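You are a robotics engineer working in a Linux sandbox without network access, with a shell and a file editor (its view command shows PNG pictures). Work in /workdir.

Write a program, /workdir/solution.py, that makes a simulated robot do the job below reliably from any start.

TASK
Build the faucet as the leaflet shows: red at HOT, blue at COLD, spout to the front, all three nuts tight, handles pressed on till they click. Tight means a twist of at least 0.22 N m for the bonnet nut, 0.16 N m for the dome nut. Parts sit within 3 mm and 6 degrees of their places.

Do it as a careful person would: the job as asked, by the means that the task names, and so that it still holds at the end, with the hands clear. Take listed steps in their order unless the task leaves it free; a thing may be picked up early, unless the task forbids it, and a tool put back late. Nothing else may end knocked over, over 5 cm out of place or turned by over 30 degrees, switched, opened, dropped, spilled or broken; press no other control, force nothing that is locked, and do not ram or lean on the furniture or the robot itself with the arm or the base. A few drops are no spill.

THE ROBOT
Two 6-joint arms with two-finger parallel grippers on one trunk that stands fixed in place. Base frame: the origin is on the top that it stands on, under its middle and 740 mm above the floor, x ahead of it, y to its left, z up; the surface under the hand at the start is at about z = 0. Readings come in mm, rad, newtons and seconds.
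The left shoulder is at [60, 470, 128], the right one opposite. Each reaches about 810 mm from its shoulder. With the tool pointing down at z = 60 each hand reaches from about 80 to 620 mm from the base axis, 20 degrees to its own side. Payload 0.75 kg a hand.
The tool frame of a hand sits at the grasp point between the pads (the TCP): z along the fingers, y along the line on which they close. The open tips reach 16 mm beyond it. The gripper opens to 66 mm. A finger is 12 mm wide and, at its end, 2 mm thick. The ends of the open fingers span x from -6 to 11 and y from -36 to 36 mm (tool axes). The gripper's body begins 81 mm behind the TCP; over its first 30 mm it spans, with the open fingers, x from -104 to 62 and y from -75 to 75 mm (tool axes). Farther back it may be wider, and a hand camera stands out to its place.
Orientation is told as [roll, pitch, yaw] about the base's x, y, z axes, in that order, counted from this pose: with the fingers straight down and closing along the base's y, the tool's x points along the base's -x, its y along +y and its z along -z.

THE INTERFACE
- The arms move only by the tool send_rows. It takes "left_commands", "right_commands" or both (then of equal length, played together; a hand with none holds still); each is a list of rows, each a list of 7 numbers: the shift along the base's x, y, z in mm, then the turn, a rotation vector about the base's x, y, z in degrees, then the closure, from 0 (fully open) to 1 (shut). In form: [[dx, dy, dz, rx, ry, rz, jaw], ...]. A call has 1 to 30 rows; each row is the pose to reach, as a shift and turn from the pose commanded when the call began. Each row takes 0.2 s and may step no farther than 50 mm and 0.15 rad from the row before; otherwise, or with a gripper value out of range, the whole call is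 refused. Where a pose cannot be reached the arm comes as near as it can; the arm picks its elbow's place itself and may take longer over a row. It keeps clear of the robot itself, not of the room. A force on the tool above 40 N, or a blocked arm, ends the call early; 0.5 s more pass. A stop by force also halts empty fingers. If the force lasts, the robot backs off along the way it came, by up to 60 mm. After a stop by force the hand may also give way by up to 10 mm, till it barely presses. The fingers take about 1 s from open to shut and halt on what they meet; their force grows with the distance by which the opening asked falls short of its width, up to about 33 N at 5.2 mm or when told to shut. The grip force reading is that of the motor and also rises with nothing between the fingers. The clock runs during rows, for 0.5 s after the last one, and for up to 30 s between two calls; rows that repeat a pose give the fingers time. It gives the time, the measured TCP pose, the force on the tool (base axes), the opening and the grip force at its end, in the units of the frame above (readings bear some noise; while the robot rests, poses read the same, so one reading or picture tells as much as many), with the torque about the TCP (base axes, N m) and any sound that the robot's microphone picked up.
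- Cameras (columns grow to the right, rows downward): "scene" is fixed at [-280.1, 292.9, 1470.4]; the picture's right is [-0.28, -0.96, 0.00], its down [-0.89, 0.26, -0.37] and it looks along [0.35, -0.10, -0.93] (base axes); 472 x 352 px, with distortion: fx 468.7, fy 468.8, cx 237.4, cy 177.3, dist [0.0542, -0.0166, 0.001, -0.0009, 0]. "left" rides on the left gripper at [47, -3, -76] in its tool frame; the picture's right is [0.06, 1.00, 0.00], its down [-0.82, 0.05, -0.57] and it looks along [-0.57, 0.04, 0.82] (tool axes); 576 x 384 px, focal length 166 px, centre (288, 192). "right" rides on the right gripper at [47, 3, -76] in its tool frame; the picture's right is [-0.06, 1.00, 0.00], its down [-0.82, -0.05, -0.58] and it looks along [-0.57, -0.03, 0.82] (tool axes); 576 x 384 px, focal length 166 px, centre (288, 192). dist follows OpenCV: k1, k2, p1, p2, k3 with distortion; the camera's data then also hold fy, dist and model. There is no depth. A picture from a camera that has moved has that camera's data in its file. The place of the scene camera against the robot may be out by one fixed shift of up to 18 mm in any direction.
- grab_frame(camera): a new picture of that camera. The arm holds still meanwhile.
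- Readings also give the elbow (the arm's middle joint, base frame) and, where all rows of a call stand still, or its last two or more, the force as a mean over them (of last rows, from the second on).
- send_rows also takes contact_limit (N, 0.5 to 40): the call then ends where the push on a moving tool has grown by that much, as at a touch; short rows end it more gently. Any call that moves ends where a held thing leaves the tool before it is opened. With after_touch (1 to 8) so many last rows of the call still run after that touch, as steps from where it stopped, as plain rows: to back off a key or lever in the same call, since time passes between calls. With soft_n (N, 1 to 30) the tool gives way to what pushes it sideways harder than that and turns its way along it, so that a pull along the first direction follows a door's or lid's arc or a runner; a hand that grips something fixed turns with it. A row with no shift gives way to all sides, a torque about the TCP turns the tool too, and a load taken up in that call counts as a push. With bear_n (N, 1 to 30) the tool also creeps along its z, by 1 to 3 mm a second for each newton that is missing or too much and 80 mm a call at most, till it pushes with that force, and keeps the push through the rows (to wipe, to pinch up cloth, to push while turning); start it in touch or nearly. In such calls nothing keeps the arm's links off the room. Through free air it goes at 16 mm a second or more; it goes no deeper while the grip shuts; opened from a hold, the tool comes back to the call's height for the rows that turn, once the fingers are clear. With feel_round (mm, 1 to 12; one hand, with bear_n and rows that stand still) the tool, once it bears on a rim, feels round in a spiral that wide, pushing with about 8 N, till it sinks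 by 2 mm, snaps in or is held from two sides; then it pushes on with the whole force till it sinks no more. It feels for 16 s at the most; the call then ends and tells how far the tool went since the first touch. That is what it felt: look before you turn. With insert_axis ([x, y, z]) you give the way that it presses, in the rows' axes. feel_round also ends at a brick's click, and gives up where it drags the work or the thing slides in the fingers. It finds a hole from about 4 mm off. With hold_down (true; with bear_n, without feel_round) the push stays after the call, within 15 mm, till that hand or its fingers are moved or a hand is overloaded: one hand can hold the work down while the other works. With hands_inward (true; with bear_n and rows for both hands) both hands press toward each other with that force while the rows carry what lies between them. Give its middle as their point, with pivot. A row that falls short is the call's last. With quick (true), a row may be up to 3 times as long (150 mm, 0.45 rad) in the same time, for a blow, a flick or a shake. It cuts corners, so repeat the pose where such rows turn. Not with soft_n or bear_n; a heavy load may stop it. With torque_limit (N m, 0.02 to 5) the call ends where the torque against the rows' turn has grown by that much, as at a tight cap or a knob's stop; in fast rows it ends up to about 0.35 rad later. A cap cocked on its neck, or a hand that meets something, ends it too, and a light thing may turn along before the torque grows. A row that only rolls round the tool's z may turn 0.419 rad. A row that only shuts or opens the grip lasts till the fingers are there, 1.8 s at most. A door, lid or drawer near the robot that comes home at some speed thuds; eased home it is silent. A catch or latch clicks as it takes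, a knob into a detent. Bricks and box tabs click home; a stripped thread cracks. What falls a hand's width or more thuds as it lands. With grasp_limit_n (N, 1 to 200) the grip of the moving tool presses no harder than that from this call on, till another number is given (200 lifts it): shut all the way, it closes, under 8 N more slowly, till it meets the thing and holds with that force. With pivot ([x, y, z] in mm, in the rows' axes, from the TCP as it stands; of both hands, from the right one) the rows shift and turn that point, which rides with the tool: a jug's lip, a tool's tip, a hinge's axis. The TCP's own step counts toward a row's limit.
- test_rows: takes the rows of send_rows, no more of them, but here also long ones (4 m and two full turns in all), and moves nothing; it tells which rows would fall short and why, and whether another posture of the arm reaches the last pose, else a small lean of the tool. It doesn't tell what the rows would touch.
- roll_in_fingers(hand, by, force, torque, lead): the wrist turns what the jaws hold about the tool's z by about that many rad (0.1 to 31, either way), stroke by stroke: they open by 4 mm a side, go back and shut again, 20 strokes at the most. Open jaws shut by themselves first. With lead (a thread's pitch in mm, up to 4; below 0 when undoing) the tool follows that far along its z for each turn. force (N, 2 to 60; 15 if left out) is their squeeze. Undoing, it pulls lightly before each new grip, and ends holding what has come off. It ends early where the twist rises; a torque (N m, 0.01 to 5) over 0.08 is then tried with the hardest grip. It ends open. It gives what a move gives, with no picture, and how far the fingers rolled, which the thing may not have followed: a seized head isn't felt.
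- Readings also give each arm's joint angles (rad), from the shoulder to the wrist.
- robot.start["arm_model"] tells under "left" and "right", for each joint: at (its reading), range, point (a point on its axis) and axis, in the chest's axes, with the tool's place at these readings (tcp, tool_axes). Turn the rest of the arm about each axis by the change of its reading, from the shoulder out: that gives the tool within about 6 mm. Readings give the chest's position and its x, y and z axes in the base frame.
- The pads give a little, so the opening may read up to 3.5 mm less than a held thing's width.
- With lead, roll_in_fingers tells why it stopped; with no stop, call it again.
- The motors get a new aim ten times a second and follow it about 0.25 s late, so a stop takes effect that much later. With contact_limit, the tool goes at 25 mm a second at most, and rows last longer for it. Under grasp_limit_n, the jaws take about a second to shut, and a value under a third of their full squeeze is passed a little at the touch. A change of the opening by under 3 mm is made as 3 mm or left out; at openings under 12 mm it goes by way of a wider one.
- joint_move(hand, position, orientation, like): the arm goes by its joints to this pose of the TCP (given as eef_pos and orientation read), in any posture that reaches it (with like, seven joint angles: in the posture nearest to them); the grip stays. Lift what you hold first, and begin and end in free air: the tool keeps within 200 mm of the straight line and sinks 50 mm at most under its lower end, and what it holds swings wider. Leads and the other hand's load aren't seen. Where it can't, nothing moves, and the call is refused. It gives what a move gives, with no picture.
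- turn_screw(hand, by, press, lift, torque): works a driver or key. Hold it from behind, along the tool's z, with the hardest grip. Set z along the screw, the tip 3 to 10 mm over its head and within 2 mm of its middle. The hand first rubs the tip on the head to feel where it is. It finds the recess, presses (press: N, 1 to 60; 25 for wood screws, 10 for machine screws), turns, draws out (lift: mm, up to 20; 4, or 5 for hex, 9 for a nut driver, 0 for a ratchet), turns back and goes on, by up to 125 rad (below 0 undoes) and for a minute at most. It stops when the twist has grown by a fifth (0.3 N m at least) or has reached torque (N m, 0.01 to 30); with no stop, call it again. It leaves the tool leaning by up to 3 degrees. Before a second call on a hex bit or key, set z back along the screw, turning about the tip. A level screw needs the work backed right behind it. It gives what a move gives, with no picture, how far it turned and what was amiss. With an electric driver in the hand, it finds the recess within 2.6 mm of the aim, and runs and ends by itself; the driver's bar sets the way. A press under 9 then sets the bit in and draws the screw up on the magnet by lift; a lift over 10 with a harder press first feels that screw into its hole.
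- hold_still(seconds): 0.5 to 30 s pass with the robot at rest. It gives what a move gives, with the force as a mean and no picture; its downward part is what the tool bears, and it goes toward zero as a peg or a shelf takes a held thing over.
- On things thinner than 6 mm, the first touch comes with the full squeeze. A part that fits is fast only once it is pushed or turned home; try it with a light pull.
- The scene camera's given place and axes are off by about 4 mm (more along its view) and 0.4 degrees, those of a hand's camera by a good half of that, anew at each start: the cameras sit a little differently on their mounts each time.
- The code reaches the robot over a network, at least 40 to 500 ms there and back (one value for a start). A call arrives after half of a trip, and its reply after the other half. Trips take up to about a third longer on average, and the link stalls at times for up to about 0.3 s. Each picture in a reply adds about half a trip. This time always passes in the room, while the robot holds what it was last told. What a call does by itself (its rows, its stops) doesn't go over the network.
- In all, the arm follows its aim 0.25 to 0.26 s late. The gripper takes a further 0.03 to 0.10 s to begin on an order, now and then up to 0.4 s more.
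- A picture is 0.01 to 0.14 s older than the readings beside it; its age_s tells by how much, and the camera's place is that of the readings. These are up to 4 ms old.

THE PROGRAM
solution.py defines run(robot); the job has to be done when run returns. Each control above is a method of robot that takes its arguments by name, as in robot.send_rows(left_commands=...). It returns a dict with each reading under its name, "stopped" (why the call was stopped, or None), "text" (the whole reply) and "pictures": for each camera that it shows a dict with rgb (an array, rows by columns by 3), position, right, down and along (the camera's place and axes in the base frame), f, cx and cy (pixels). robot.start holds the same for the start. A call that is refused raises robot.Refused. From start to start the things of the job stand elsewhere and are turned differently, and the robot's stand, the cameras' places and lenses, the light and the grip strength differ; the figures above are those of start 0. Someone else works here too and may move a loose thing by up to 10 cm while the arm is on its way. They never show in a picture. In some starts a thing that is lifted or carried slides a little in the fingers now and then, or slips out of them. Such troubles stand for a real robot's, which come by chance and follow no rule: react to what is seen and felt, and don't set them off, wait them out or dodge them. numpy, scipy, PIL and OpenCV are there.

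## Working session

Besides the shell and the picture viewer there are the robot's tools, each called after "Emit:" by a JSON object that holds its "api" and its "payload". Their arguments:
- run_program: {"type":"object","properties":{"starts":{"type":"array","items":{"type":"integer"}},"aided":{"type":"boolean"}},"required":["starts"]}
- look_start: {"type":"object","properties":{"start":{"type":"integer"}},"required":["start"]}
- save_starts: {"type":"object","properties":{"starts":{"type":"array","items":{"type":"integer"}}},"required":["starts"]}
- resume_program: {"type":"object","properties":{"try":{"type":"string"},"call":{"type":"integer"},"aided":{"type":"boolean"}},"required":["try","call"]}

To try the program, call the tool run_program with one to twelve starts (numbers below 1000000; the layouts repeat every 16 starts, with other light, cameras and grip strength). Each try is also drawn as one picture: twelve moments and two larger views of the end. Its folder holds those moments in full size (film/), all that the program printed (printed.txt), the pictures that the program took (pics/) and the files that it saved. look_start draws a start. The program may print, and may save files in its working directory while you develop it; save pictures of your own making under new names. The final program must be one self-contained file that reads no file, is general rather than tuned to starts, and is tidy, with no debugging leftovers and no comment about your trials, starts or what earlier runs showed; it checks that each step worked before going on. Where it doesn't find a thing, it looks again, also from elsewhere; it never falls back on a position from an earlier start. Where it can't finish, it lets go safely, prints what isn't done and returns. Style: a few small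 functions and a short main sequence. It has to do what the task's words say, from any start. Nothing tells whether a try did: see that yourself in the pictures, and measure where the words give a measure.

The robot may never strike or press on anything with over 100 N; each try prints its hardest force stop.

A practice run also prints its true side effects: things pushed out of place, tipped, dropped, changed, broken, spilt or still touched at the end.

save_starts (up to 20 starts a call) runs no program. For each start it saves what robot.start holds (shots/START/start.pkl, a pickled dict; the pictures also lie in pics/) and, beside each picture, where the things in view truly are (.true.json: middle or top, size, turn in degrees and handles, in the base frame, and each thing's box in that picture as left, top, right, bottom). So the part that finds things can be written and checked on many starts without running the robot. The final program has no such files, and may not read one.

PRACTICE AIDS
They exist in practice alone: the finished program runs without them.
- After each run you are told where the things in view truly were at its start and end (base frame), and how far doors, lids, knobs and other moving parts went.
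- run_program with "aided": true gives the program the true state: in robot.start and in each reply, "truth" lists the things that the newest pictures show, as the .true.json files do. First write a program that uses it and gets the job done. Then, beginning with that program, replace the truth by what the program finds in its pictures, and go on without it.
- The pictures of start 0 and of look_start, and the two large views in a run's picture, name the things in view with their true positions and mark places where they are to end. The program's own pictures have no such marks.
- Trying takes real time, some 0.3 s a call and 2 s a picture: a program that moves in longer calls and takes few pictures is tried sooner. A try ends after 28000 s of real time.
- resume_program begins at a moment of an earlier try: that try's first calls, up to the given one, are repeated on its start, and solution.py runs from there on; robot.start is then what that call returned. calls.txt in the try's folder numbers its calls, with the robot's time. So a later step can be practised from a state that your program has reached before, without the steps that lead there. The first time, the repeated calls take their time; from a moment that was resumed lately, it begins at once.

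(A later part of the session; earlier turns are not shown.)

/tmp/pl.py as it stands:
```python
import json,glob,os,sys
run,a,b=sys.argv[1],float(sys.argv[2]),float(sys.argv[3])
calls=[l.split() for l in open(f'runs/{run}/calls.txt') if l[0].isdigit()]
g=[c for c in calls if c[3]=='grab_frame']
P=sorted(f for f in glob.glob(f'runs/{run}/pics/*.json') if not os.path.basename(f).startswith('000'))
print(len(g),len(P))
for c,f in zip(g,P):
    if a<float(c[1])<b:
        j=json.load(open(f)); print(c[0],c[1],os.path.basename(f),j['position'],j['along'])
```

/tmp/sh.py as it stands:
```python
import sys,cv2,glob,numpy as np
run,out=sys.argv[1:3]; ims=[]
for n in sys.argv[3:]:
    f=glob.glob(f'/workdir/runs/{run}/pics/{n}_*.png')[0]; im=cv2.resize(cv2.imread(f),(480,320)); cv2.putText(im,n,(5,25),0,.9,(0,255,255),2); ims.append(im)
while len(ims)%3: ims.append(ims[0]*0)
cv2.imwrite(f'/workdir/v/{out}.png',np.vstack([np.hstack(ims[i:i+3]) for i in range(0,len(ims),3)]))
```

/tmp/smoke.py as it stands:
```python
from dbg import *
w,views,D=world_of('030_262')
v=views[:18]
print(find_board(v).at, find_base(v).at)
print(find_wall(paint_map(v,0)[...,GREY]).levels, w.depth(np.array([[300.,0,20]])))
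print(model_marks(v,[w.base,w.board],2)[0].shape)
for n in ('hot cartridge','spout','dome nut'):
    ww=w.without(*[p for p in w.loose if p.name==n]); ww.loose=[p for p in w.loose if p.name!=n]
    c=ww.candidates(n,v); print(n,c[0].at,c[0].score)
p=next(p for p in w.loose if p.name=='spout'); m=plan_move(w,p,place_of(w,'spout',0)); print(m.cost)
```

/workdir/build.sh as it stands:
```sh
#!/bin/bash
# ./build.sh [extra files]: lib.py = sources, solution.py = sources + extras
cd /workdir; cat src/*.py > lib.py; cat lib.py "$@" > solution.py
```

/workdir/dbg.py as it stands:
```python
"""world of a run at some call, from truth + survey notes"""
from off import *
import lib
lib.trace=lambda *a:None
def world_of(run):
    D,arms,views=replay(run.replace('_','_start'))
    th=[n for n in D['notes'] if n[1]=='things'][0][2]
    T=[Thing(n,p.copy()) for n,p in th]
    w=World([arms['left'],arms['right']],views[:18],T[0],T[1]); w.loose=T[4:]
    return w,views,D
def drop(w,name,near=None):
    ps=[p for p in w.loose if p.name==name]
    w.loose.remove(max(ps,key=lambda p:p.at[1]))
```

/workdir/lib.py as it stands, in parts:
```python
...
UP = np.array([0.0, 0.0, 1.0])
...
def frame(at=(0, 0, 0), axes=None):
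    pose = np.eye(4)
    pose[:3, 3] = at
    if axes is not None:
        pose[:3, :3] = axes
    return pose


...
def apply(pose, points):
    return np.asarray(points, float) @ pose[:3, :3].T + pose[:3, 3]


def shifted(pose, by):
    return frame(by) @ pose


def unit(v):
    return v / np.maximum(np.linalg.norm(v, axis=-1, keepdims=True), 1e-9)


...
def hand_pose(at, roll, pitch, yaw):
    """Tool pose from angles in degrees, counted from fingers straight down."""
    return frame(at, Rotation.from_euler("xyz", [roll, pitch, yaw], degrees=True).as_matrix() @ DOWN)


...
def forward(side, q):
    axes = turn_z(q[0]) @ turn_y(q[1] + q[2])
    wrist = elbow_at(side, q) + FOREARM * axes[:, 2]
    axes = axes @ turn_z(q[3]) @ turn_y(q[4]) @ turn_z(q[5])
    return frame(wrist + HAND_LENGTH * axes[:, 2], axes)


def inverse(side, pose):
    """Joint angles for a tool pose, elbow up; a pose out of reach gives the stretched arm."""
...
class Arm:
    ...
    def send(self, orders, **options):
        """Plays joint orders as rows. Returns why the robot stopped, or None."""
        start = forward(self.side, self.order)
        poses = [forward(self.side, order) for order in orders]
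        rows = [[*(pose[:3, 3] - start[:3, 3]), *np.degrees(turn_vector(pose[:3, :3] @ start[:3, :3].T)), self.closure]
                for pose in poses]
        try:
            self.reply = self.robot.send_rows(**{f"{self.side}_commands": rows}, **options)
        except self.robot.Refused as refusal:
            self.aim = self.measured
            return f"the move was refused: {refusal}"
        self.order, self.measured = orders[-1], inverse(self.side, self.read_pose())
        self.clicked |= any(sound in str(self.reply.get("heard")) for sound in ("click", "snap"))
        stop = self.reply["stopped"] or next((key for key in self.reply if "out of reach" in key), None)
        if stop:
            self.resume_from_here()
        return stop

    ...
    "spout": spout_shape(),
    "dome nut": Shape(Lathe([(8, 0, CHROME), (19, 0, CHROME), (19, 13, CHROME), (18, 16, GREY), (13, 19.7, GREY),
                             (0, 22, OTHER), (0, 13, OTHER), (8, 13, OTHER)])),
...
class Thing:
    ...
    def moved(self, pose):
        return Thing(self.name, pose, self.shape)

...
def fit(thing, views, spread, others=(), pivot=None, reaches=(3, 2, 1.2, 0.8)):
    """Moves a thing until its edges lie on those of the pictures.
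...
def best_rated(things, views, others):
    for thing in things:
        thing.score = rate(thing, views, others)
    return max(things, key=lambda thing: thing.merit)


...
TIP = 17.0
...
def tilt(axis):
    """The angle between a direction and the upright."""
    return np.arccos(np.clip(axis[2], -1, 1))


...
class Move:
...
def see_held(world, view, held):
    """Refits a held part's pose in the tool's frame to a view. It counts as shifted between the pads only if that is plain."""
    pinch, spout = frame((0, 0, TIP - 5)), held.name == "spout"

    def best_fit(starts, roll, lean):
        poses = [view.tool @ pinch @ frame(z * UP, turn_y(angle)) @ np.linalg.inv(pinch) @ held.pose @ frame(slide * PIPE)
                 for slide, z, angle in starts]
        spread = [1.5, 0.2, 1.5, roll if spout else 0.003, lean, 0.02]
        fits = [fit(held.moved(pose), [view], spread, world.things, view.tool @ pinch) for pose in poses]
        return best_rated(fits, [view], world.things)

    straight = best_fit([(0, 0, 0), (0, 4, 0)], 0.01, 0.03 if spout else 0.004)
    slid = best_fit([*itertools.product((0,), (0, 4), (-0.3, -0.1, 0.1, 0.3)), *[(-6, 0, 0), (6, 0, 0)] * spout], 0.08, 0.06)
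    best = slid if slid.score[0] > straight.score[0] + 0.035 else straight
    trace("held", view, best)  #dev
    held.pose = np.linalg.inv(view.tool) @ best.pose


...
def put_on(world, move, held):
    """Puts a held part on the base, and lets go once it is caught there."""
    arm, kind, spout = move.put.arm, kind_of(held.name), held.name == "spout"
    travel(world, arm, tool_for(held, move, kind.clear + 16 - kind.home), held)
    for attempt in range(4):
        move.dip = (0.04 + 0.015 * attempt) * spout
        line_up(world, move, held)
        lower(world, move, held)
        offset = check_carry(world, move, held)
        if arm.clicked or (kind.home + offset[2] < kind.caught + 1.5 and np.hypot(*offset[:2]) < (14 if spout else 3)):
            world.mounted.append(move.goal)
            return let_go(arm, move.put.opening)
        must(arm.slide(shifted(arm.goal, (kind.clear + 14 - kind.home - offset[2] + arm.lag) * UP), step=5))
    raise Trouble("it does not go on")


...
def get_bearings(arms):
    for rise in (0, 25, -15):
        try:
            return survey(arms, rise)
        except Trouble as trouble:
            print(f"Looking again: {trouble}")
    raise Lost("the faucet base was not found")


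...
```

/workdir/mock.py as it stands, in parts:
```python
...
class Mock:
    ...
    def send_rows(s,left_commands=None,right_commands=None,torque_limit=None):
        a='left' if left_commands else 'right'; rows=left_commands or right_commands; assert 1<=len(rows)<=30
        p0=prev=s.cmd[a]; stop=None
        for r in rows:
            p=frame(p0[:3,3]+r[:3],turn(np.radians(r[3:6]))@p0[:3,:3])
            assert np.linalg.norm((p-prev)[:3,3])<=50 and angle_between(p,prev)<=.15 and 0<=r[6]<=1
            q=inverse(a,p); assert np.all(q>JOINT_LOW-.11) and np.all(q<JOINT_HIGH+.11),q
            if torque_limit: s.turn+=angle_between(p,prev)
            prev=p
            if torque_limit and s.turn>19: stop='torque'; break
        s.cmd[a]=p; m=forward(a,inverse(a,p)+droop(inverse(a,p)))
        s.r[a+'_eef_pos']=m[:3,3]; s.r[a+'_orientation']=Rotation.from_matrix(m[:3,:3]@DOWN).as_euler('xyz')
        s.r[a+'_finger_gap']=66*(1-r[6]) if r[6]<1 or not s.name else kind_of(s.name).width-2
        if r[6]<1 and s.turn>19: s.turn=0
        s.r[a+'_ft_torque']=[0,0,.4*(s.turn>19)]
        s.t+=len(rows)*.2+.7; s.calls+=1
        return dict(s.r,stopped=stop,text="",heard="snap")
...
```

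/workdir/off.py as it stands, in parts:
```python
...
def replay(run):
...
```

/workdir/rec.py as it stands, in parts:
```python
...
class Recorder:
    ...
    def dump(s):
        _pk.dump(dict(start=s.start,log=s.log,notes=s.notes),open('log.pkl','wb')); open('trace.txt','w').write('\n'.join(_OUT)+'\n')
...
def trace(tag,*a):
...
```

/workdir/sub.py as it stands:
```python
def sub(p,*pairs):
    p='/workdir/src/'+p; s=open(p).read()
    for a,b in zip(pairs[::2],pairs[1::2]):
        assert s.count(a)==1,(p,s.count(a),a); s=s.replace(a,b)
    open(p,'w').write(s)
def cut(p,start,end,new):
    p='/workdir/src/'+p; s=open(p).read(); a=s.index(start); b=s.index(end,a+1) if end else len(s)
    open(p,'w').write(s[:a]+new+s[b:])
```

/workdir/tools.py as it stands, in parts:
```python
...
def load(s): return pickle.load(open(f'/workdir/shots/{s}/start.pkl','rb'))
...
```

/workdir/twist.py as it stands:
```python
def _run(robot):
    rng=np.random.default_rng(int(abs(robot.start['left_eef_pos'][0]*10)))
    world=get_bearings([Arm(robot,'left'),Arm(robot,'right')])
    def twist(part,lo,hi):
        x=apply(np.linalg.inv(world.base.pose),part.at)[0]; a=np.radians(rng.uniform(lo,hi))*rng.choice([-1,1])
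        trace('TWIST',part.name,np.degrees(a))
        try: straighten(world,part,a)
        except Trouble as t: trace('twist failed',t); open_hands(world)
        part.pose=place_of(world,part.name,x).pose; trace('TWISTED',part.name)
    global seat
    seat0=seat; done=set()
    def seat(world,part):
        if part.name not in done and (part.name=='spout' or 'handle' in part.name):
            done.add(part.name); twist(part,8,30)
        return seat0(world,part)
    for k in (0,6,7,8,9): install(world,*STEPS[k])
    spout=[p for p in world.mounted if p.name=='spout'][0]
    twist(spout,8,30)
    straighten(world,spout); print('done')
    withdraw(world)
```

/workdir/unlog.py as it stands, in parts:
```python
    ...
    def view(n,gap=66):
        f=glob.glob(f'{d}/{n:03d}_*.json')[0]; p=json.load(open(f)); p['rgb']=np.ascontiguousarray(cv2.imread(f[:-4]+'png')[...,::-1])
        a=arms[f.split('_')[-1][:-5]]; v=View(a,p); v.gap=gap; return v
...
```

View /workdir/v/a.png

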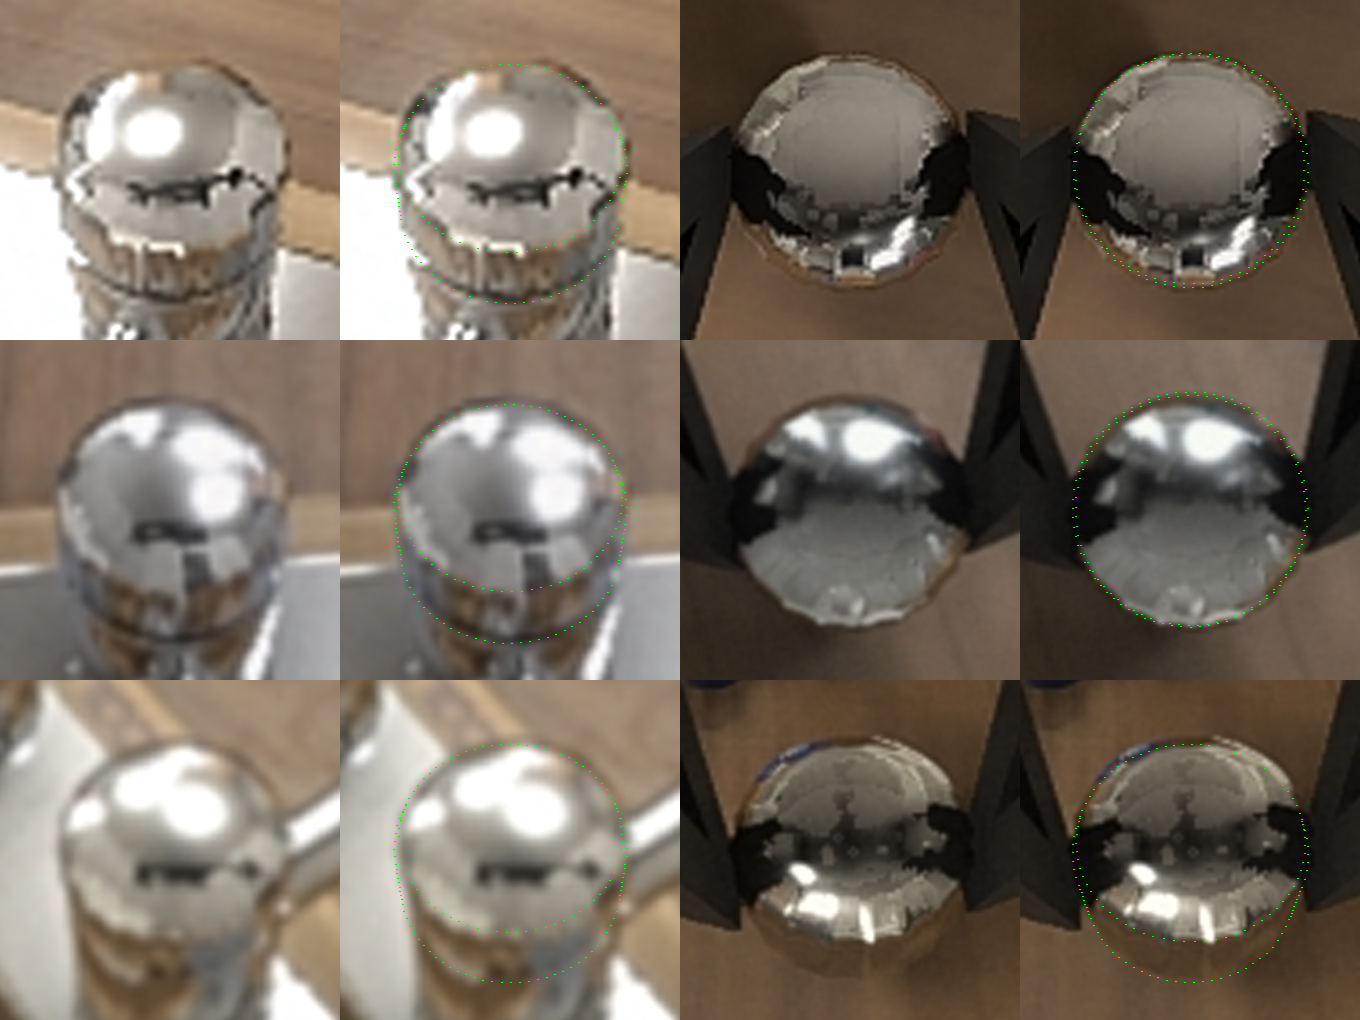

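```bash
cd /workdir && cat > /tmp/hv0.py <<'EOF'
# cache carries: initial held pose and views
from off import *
import sys
out=[]
for f in sorted(glob.glob('/workdir/runs/0[23]*/log.pkl')):
    run=f.split('/')[-2]
    if run[:3] not in ('026','029','030','033'): continue
    D,arms,views=replay(run); byc={v.call:v for v in views}; N=[n for n in D['notes'] if n[1]=='fit']
    cur=None; base=None
    for n in N:
        if n[4]=='base': base=n; continue
        if n[4]!='dome nut': cur=None; continue
        if n[2]=='loose': loose=n; cur=None
        if n[2]=='held':
            v=byc[n[3]]; s=v.arm.side
            if cur is None:
                shut=next(r for nm,kw,r in D['log'][loose[3]:] if nm=='send_rows' and s+'_commands' in kw and kw[s+'_commands'][-1][6]==1)
                pose=forward(s,inverse(s,hand_pose(shut[s+'_eef_pos'],*np.degrees(shut[s+'_orientation'])))+v.arm.errors[:6])
                h=np.linalg.inv(pose)@loose[5]; h=shifted(h,[0,-apply(h,(0,0,8.5))[1],0]); cur=dict(run=run,held=h,steps=[]); out.append(cur)
            T={t['name']:t for t in v.truth}; true=None
            if base and base[3]==n[3] and 'dome nut' in T and 'faucet base' in T:
                true=(np.array(T['dome nut']['centre'])-np.array(T['faucet base']['centre'])+[0,0,63]+base[5][:3,3],T['dome nut']['tilt'])
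            v.arm.robot=None; v.arm.reply=None
            cur['steps'].append((v,true,base[5] if base else None))
pickle.dump(out,open('/tmp/hv.pkl','wb')); print(len(out))
EOF
./py /tmp/hv0.py && cat > /tmp/hv1.py <<'EOF'
from off import *
import lib,sys
lib.trace=lambda *a:None
C=pickle.load(open('/tmp/hv.pkl','rb'))
class W: things=[]
def variant(sx,sz,starts):
    def f(world,view,held):
        pinch=frame((0,0,TIP-5))
        fits=[fit(held.moved(view.tool@frame(z*UP)@held.pose),[view],[sx,0.2,sz,0.003,0.004,0.02],[],view.tool@pinch) for z in starts]
        held.pose=np.linalg.inv(view.tool)@best_rated(fits,[view],[]).pose
    return f
V={'now':see_held,'none':lambda *a:None,'1.5/1.5':variant(1.5,1.5,(0,)),'1.5/.5':variant(1.5,.5,(0,)),'1.5/.2':variant(1.5,.2,(0,)),'.5/.5':variant(.5,.5,(0,)),'.3/.3':variant(.3,.3,(0,)),'.2/.7':variant(.2,.7,(0,))}
for k,f in V.items():
    E=[]
    for c in C:
        if not any(t for _,t,_ in c['steps']): continue
        h=Thing('dome nut',c['held'].copy()); cnt=0
        for v,true,b in c['steps']:
            f(W,v,h)
            if true and cnt<2:
                cnt+=1; e=apply(v.tool,h.middle)-true[0]; x=unit(v.tool[:3,0]*[1,1,0]); E.append([e@x,e@np.cross(UP,x),e[2],np.degrees(tilt((v.tool@h.pose)[:3,2]))-true[1]])
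            for a in ('slopes','paints','free'): v.__dict__.pop(a,None)
    E=np.array(E); print(k,len(E),'mean',E.mean(0),'sd',E.std(0),'max',np.abs(E).max(0),'lat rms %.2f'%np.sqrt((E[:,:2]**2).sum(1).mean()),flush=True)
EOF
./py /tmp/hv1.py
```

```text
68
now 78 mean [-0.   0.5 -3.1 -1.7] sd [1.3 0.9 2.1 7.8] max [ 4.4  2.6  7.3 18.9] lat rms 1.66
none 78 mean [ 0.5  0.5 -1.4 -0.4] sd [1.2 1.  1.7 0.7] max [3.8 2.7 5.3 3.4] lat rms 1.72
1.5/1.5 78 mean [ 0.2  0.5 -2.4 -0.4] sd [0.9 1.  2.  0.8] max [2.7 2.7 6.2 3.4] lat rms 1.42
1.5/.5 78 mean [ 0.5  0.5 -1.4 -0.4] sd [0.9 1.  1.7 0.8] max [2.7 2.8 5.4 3.4] lat rms 1.50
1.5/.2 78 mean [ 0.4  0.5 -1.4 -0.4] sd [0.9 1.  1.7 0.8] max [2.8 2.8 5.3 3.4] lat rms 1.48
.5/.5 78 mean [ 0.5  0.5 -1.4 -0.4] sd [1.  1.  1.7 0.8] max [3.1 2.8 5.4 3.4] lat rms 1.54
.3/.3 78 mean [ 0.5  0.5 -1.4 -0.4] sd [1.1 1.  1.7 0.8] max [3.1 2.8 5.4 3.4] lat rms 1.60
.2/.7 78 mean [ 0.5  0.5 -1.5 -0.4] sd [1.1 1.  1.7 0.8] max [3.1 2.8 5.5 3.4] lat rms 1.62
```

```bash
cd /workdir && cat > /tmp/e4.py <<'EOF'
from sub import sub,cut
cut('f_watch.py','    straight = best_fit(','    trace("held"','''    if held.name == "dome nut":  # to the camera it is a mirroring ball, which shows neither its lean nor its distance
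        best = best_fit([(0, 0, 0)], 0.01, 0.004)
    else:
        straight = best_fit([(0, 0, 0), (0, 4, 0)], 0.01, 0.03 if spout else 0.004)
        slid = best_fit([*itertools.product((0,), (0, 4), (-0.3, -0.1, 0.1, 0.3)), *[(-6, 0, 0), (6, 0, 0)] * spout], 0.08, 0.06)
        best = slid if slid.score[0] > straight.score[0] + 0.035 else straight
''')
sub('h_job.py','''    for attempt in range(4):
        lift = (straighten''','''    for attempt in range(5):
        lift = (straighten''')
EOF
./py /tmp/e4.py; cat src/*.py > lib.py; awk 'length>130' lib.py; for f in runs/03[01]*/printed.txt; do grep -H Mishap $f | sed 's/runs.//; s/.printed.txt:Mishap with the//' | cut -c1-110; done; ./py /tmp/pl.py 031_start309 0 5000 | awk '{print $1,$2,$3,$4,$5,$6}' | sed -n '128,175p' | tr '\n' ';'
```

```text
030_start262 bell cover: stopped in row 6 (left hand): the held thing left the tool; the commanded pose is now
030_start265 dome nut: it is no longer where it was
030_start270 bonnet nut: it is no longer where it was
030_start271 spout: stopped in row 7 (left hand): the held thing left the tool; the commanded pose is now the 
030_start272 bonnet nut: stopped in row 6 (right hand): the held thing left the tool; the commanded pose is no
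030_start272 hot handle: stopped in row 6 (right hand): the held thing left the tool; the commanded pose is no
030_start278 hot handle: it is no longer where it was
030_start287 bell cover: stopped in row 6 (left hand): the held thing left the tool; the commanded pose is now
030_start288 bell cover: stopped in row 6 (left hand): the held thing left the tool; the commanded pose is now
030_start288 spout: stopped in row 7 (left hand): the held thing left the tool; the commanded pose is now the 
031_start305 bonnet nut: the move was refused: row 1 steps farther than a row can; nothing moved
031_start309 bell cover: stopped in row 10 (left hand): the held thing left the tool; the commanded pose is no
031_start309 spout: it does not go on
031_start315 hot handle: it is no longer where it was
494 914.1 543_left.json [311.9, 149.6, 242.4];496 916.7 545_left.json [312.8, 148.1, 237.7];497 917.7 546_left.json [312.8, 148.1, 237.5];500 923.4 549_left.json [312.1, 148.7, 301.3];502 952.9 551_left.json [178.5, 110.7, 170.7];511 967.4 561_left.json [77.5, 150.9, 249.5];513 974.5 563_left.json [203.8, 103.4, 242.7];516 990.5 566_left.json [78.7, 116.2, 144.9];518 992.6 568_left.json [85.4, 116.6, 118.0];524 1001.2 574_left.json [90.3, 117.2, 145.9];526 1005.4 576_left.json [230.2, 154.4, 262.3];531 1011.3 581_left.json [232.5, 151.4, 247.3];533 1013.5 584_left.json [231.5, 151.0, 247.9];537 1017.9 588_left.json [232.7, 150.5, 247.9];539 1020.5 590_left.json [234.8, 149.4, 242.7];541 1022.9 592_left.json [235.4, 149.9, 240.8];543 1025.3 594_left.json [234.9, 150.6, 237.4];545 1027.6 596_left.json [235.1, 150.5, 235.6];547 1030.2 598_left.json [234.9, 150.8, 230.2];549 1032.7 600_left.json [234.5, 151.8, 224.4];551 1035.2 602_left.json [235.4, 151.8, 219.9];552 1036.4 603_left.json [235.6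, 151.4, 219.5];557 1043.3 608_left.json [256.4, 151.9, 241.7];573 1063.7 624_left.json [263.1, 149.1, 241.7];575 1069.7 627_left.json [384.9, 250.6, 235.3];578 1088.6 630_right.json [547.2, -77.1, 160.6];580 1090.4 632_right.json [552.1, -72.7, 133.8];589 1101.2 641_right.json [555.8, -67.2, 133.1];592 1109.6 644_right.json [147.3, -29.5, 148.1];602 1131.7 655_left.json [129.7, -12.4, 147.6];604 1133.5 657_left.json [130.5, -12.8, 121.7];614 1145.5 667_left.json [128.3, -6.3, 134.6];616 1152.2 669_left.json [311.4, 140.1, 242.6];621 1157.6 674_left.json [309.4, 138.5, 229.3];626 1163.4 679_left.json [308.9, 140.7, 222.4];631 1170.1 684_left.json [258.7, 126.8, 286.7];634 1176.2 687_left.json [376.9, 111.4, 264.8];643 1203.1 697_left.json [378.0, 113.3, 219.3];653 1230.4 707_left.json [378.0, 113.3, 220.6];663 1260.8 718_left.json [375.6, 112.5, 219.3];672 1286.8 727_left.json [378.1, 114.2, 215.5];682 1313.8 737_left.json [377.3, 113.9, 216.9];692 1341.6 748_left.json [377.5, 113.1, 213.7];707 1365.0 763_left.json [325.3, 248.9, 283.8];710 1374.8 766_right.json [417.0, -220.4, 147.0];712 1376.6 768_right.json [419.2, -221.4, 119.1];719 1385.5 775_right.json [418.7, -221.5, 130.7];721 1391.5 777_right.json [130.7, -9.8, 135.9];
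```

```bash
cd /workdir && ./py /tmp/pl.py 031_start309 730 960 | awk '{print $3}' | cut -d_ -f1 | tr '\n' ' '; L=$(./py /tmp/pl.py 031_start309 730 960 | awk 'NR>1{print $3}' | cut -d_ -f1 | tr '\n' ' '); echo; ./py /tmp/pl.py 031_start309 730 960 | awk 'NR>1{print $3,$4,$5,$6}' | sed 's/_left.json//' | tr '\n' ';'
```

```text
 409 413 424 429 431 433 439 441 448 451 453 455 457 459 461 463 464 467 471 473 475 477 479 481 483 485 486 488 494 497 504 506 508 510 512 514 516 517 519 525 528 530 532 534 536 538 540 543 545 546 549 551 
409 [378.0, 194.3, 236.0];413 [376.7, 196.3, 213.9];424 [375.8, 196.8, 164.7];429 [400.6, 239.1, 232.8];431 [317.4, 488.7, 183.5];433 [317.5, 489.2, 152.7];439 [320.2, 489.3, 181.4];441 [230.6, 151.5, 260.7];448 [234.2, 152.2, 247.6];451 [236.9, 152.2, 248.6];453 [239.2, 151.5, 246.1];455 [238.7, 151.5, 243.2];457 [238.2, 151.7, 238.7];459 [238.2, 151.4, 238.3];461 [238.1, 151.3, 232.4];463 [238.4, 150.6, 226.9];464 [238.4, 150.6, 226.7];467 [238.2, 150.8, 264.6];471 [263.9, 147.2, 261.6];473 [266.5, 147.0, 259.3];475 [266.8, 147.9, 256.8];477 [267.1, 147.6, 254.1];479 [266.7, 147.8, 250.4];481 [266.6, 147.8, 246.1];483 [266.7, 148.2, 240.6];485 [266.7, 147.5, 235.8];486 [266.7, 147.5, 235.6];488 [265.9, 146.3, 271.9];494 [281.4, 146.8, 267.8];497 [291.9, 148.5, 266.8];504 [291.1, 148.7, 266.0];506 [295.2, 150.2, 263.3];508 [294.6, 150.5, 261.9];510 [295.0, 150.3, 256.8];512 [295.2, 150.3, 254.5];514 [295.1, 149.7, 250.3];516 [295.3, 149.5, 244.5];517 [295.3, 149.5, 244.3];519 [296.3, 149.5, 271.8];525 [320.0, 148.7, 263.7];528 [315.5, 148.5, 264.2];530 [315.6, 148.8, 264.4];532 [313.7, 147.2, 260.5];534 [313.4, 147.6, 259.0];536 [312.8, 148.3, 255.4];538 [312.6, 147.9, 253.1];540 [312.6, 148.8, 248.2];543 [311.9, 149.6, 242.4];545 [312.8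, 148.1, 237.7];546 [312.8, 148.1, 237.5];549 [312.1, 148.7, 301.3];551 [178.5, 110.7, 170.7];
```

```bash
cd /workdir && ./py /tmp/sh.py 031_start309 a 439 448 451 455 459 463 467 473 485 488 504 516
```

```text
(no output)
```

View /workdir/v/a.png

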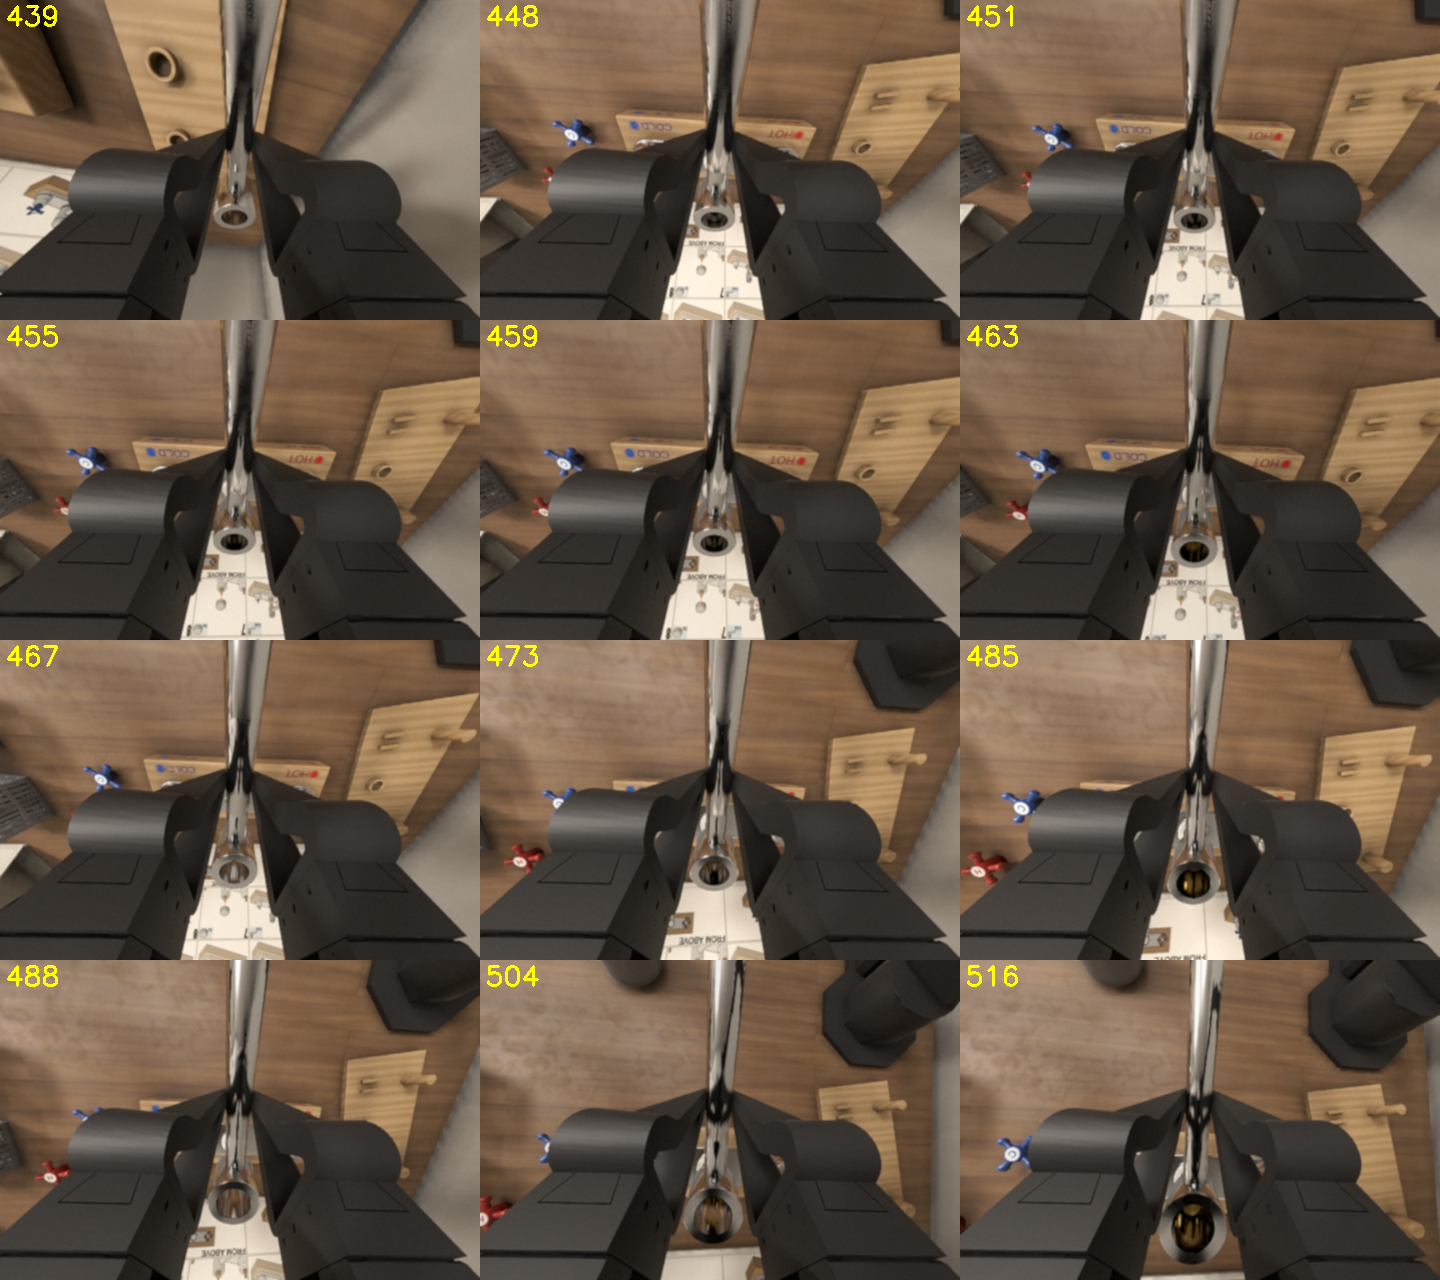

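```bash
cd /workdir && cat > /tmp/sa.py <<'EOF'
import re,glob,numpy as np
np.set_printoptions(precision=1,suppress=True)
def vec(s): return np.array(s.split(),float)
for f in sorted(glob.glob('/workdir/runs/0[23]*/trace.txt')):
    run=f.split('/')[-2]
    if int(run[:3])<26: continue
    cur=False; out=[]; lowering=False
    for l in open(f):
        if ' move: ' in l: cur=' move: spout' in l; lowering=False
        if not cur: continue
        m=re.match(r'#(\d+) base: base \[(.*?)\] tilt \d+ yaw (\S+) score (\S+)/\S+ true-seen \[(.*?)\]',l)
        if m: b=vec(m[5]); byaw=float(m[3]); bs=m[4]
        m=re.match(r'#(\d+) held: spout \[(.*?)\] tilt (\d+) yaw (\S+) score (\S+)/\S+ hand \[.*?\] true-seen \[(.*?)\] foot (\S+) tilt (\d+) yaw (\S+)',l)
        if m: h=m
        m=re.match(r'#(\d+) offset: \[(.*?)\]',l)
        if m:
            o=vec(m[2])
            if lowering: out[-1]+=' ->%s'%('ok' if o[2]<32.5 else 'FAIL'); lowering=False
            last=(o,h,b.copy())
        if ' lower:' in l and not lowering:
            lowering=True; o,h,b0=last; yaw=np.radians(float(h[4])); s=np.array([-np.sin(yaw),np.cos(yaw),0])
            out.append('#%s side off %.1f true-side %.1f'%(h[1],o@s,(o+vec(h[6])-b0)@s))
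    if any('FAIL' in o for o in out): print(run,*out,sep='; ')
    else: print(run[:3],end=' ')
EOF
./py /tmp/sa.py
```

```text
026 026 026 026 026 026 026 026 026 026 026 026_start159; #474 side off 0.6 true-side 0.8 ->FAIL; #501 side off 0.4 true-side 1.6 ->ok
027_start160; #534 side off -0.6 true-side 1.4 ->FAIL; #564 side off -1.6 true-side -2.2 ->FAIL; #593 side off -1.3 true-side -1.8 ->ok
027_start161; #535 side off -1.1 true-side -0.6 ->FAIL; #561 side off 0.4 true-side 1.2 ->ok
027 027 027 027 027_start166; #715 side off 0.8 true-side -1.3 ->FAIL; #739 side off 0.5 true-side -1.5 ->ok
027 027 027_start170; #575 side off -1.5 true-side 1.1 ->FAIL; #596 side off -0.6 true-side 1.6 ->FAIL; #627 side off 2.0 true-side 0.9 ->ok
027_start174; #681 side off -0.8 true-side -0.8 ->FAIL; #705 side off 0.5 true-side -0.5 ->ok
027 028 028 028 028 028 028_start191; #237 side off 0.2 true-side -1.1 ->FAIL; #259 side off -0.7 true-side -2.2 ->ok; #380 side off 0.6 true-side 1.5 ->FAIL; #408 side off 2.5 true-side -2.3 ->FAIL; #435 side off -0.7 true-side -0.7 ->FAIL; #610 side off 1.5 true-side 2.5 ->FAIL; #645 side off -2.6 true-side -1.5 ->FAIL; #670 side off -8.6 true-side -6.8 ->FAIL; #731 side off 1.3 true-side 1.1 ->ok
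029 029_start194; #446 side off -0.2 true-side 0.6 ->FAIL; #465 side off 0.0 true-side 1.1 ->ok
029_start207; #524 side off 0.7 true-side 1.1 ->FAIL; #551 side off -1.2 true-side -0.8 ->ok
029_start208; #503 side off -0.8 true-side 1.2 ->FAIL; #522 side off -0.1 true-side 1.2 ->ok
029 029_start223; #480 side off 0.1 true-side -0.8 ->FAIL; #506 side off 0.5 true-side -0.3 ->ok
029 029 029 029 030 030 030 030 030 030 030 030 030 030 030 030 033 033 033_start326; #149 side off 0.0 true-side -2.3 ->FAIL; #176 side off -0.6 true-side -1.3 ->ok
033 033 033 
```

```bash
cd /workdir && ./build.sh rec.py && ./py /tmp/smoke.py && rm -rf bak/src13 && cp -r src bak/src13
```

```text
[349.  469.3  -0.8] [397.8 172.8   0.6]
[-638.] [42.4]
(2045, 2)
hot cartridge [461.9 411.6  11.8] (np.float64(0.7761405787304005), np.float64(0.5748561193731389))
spout [454.4 493.4  11.6] (np.float64(0.7047942860200035), np.float64(0.8547997752341369))
dome nut [524.9 -88.8  -0. ] (np.float64(0.7808214072685233), np.float64(0.9202781529048204))
5.698249396511545
```

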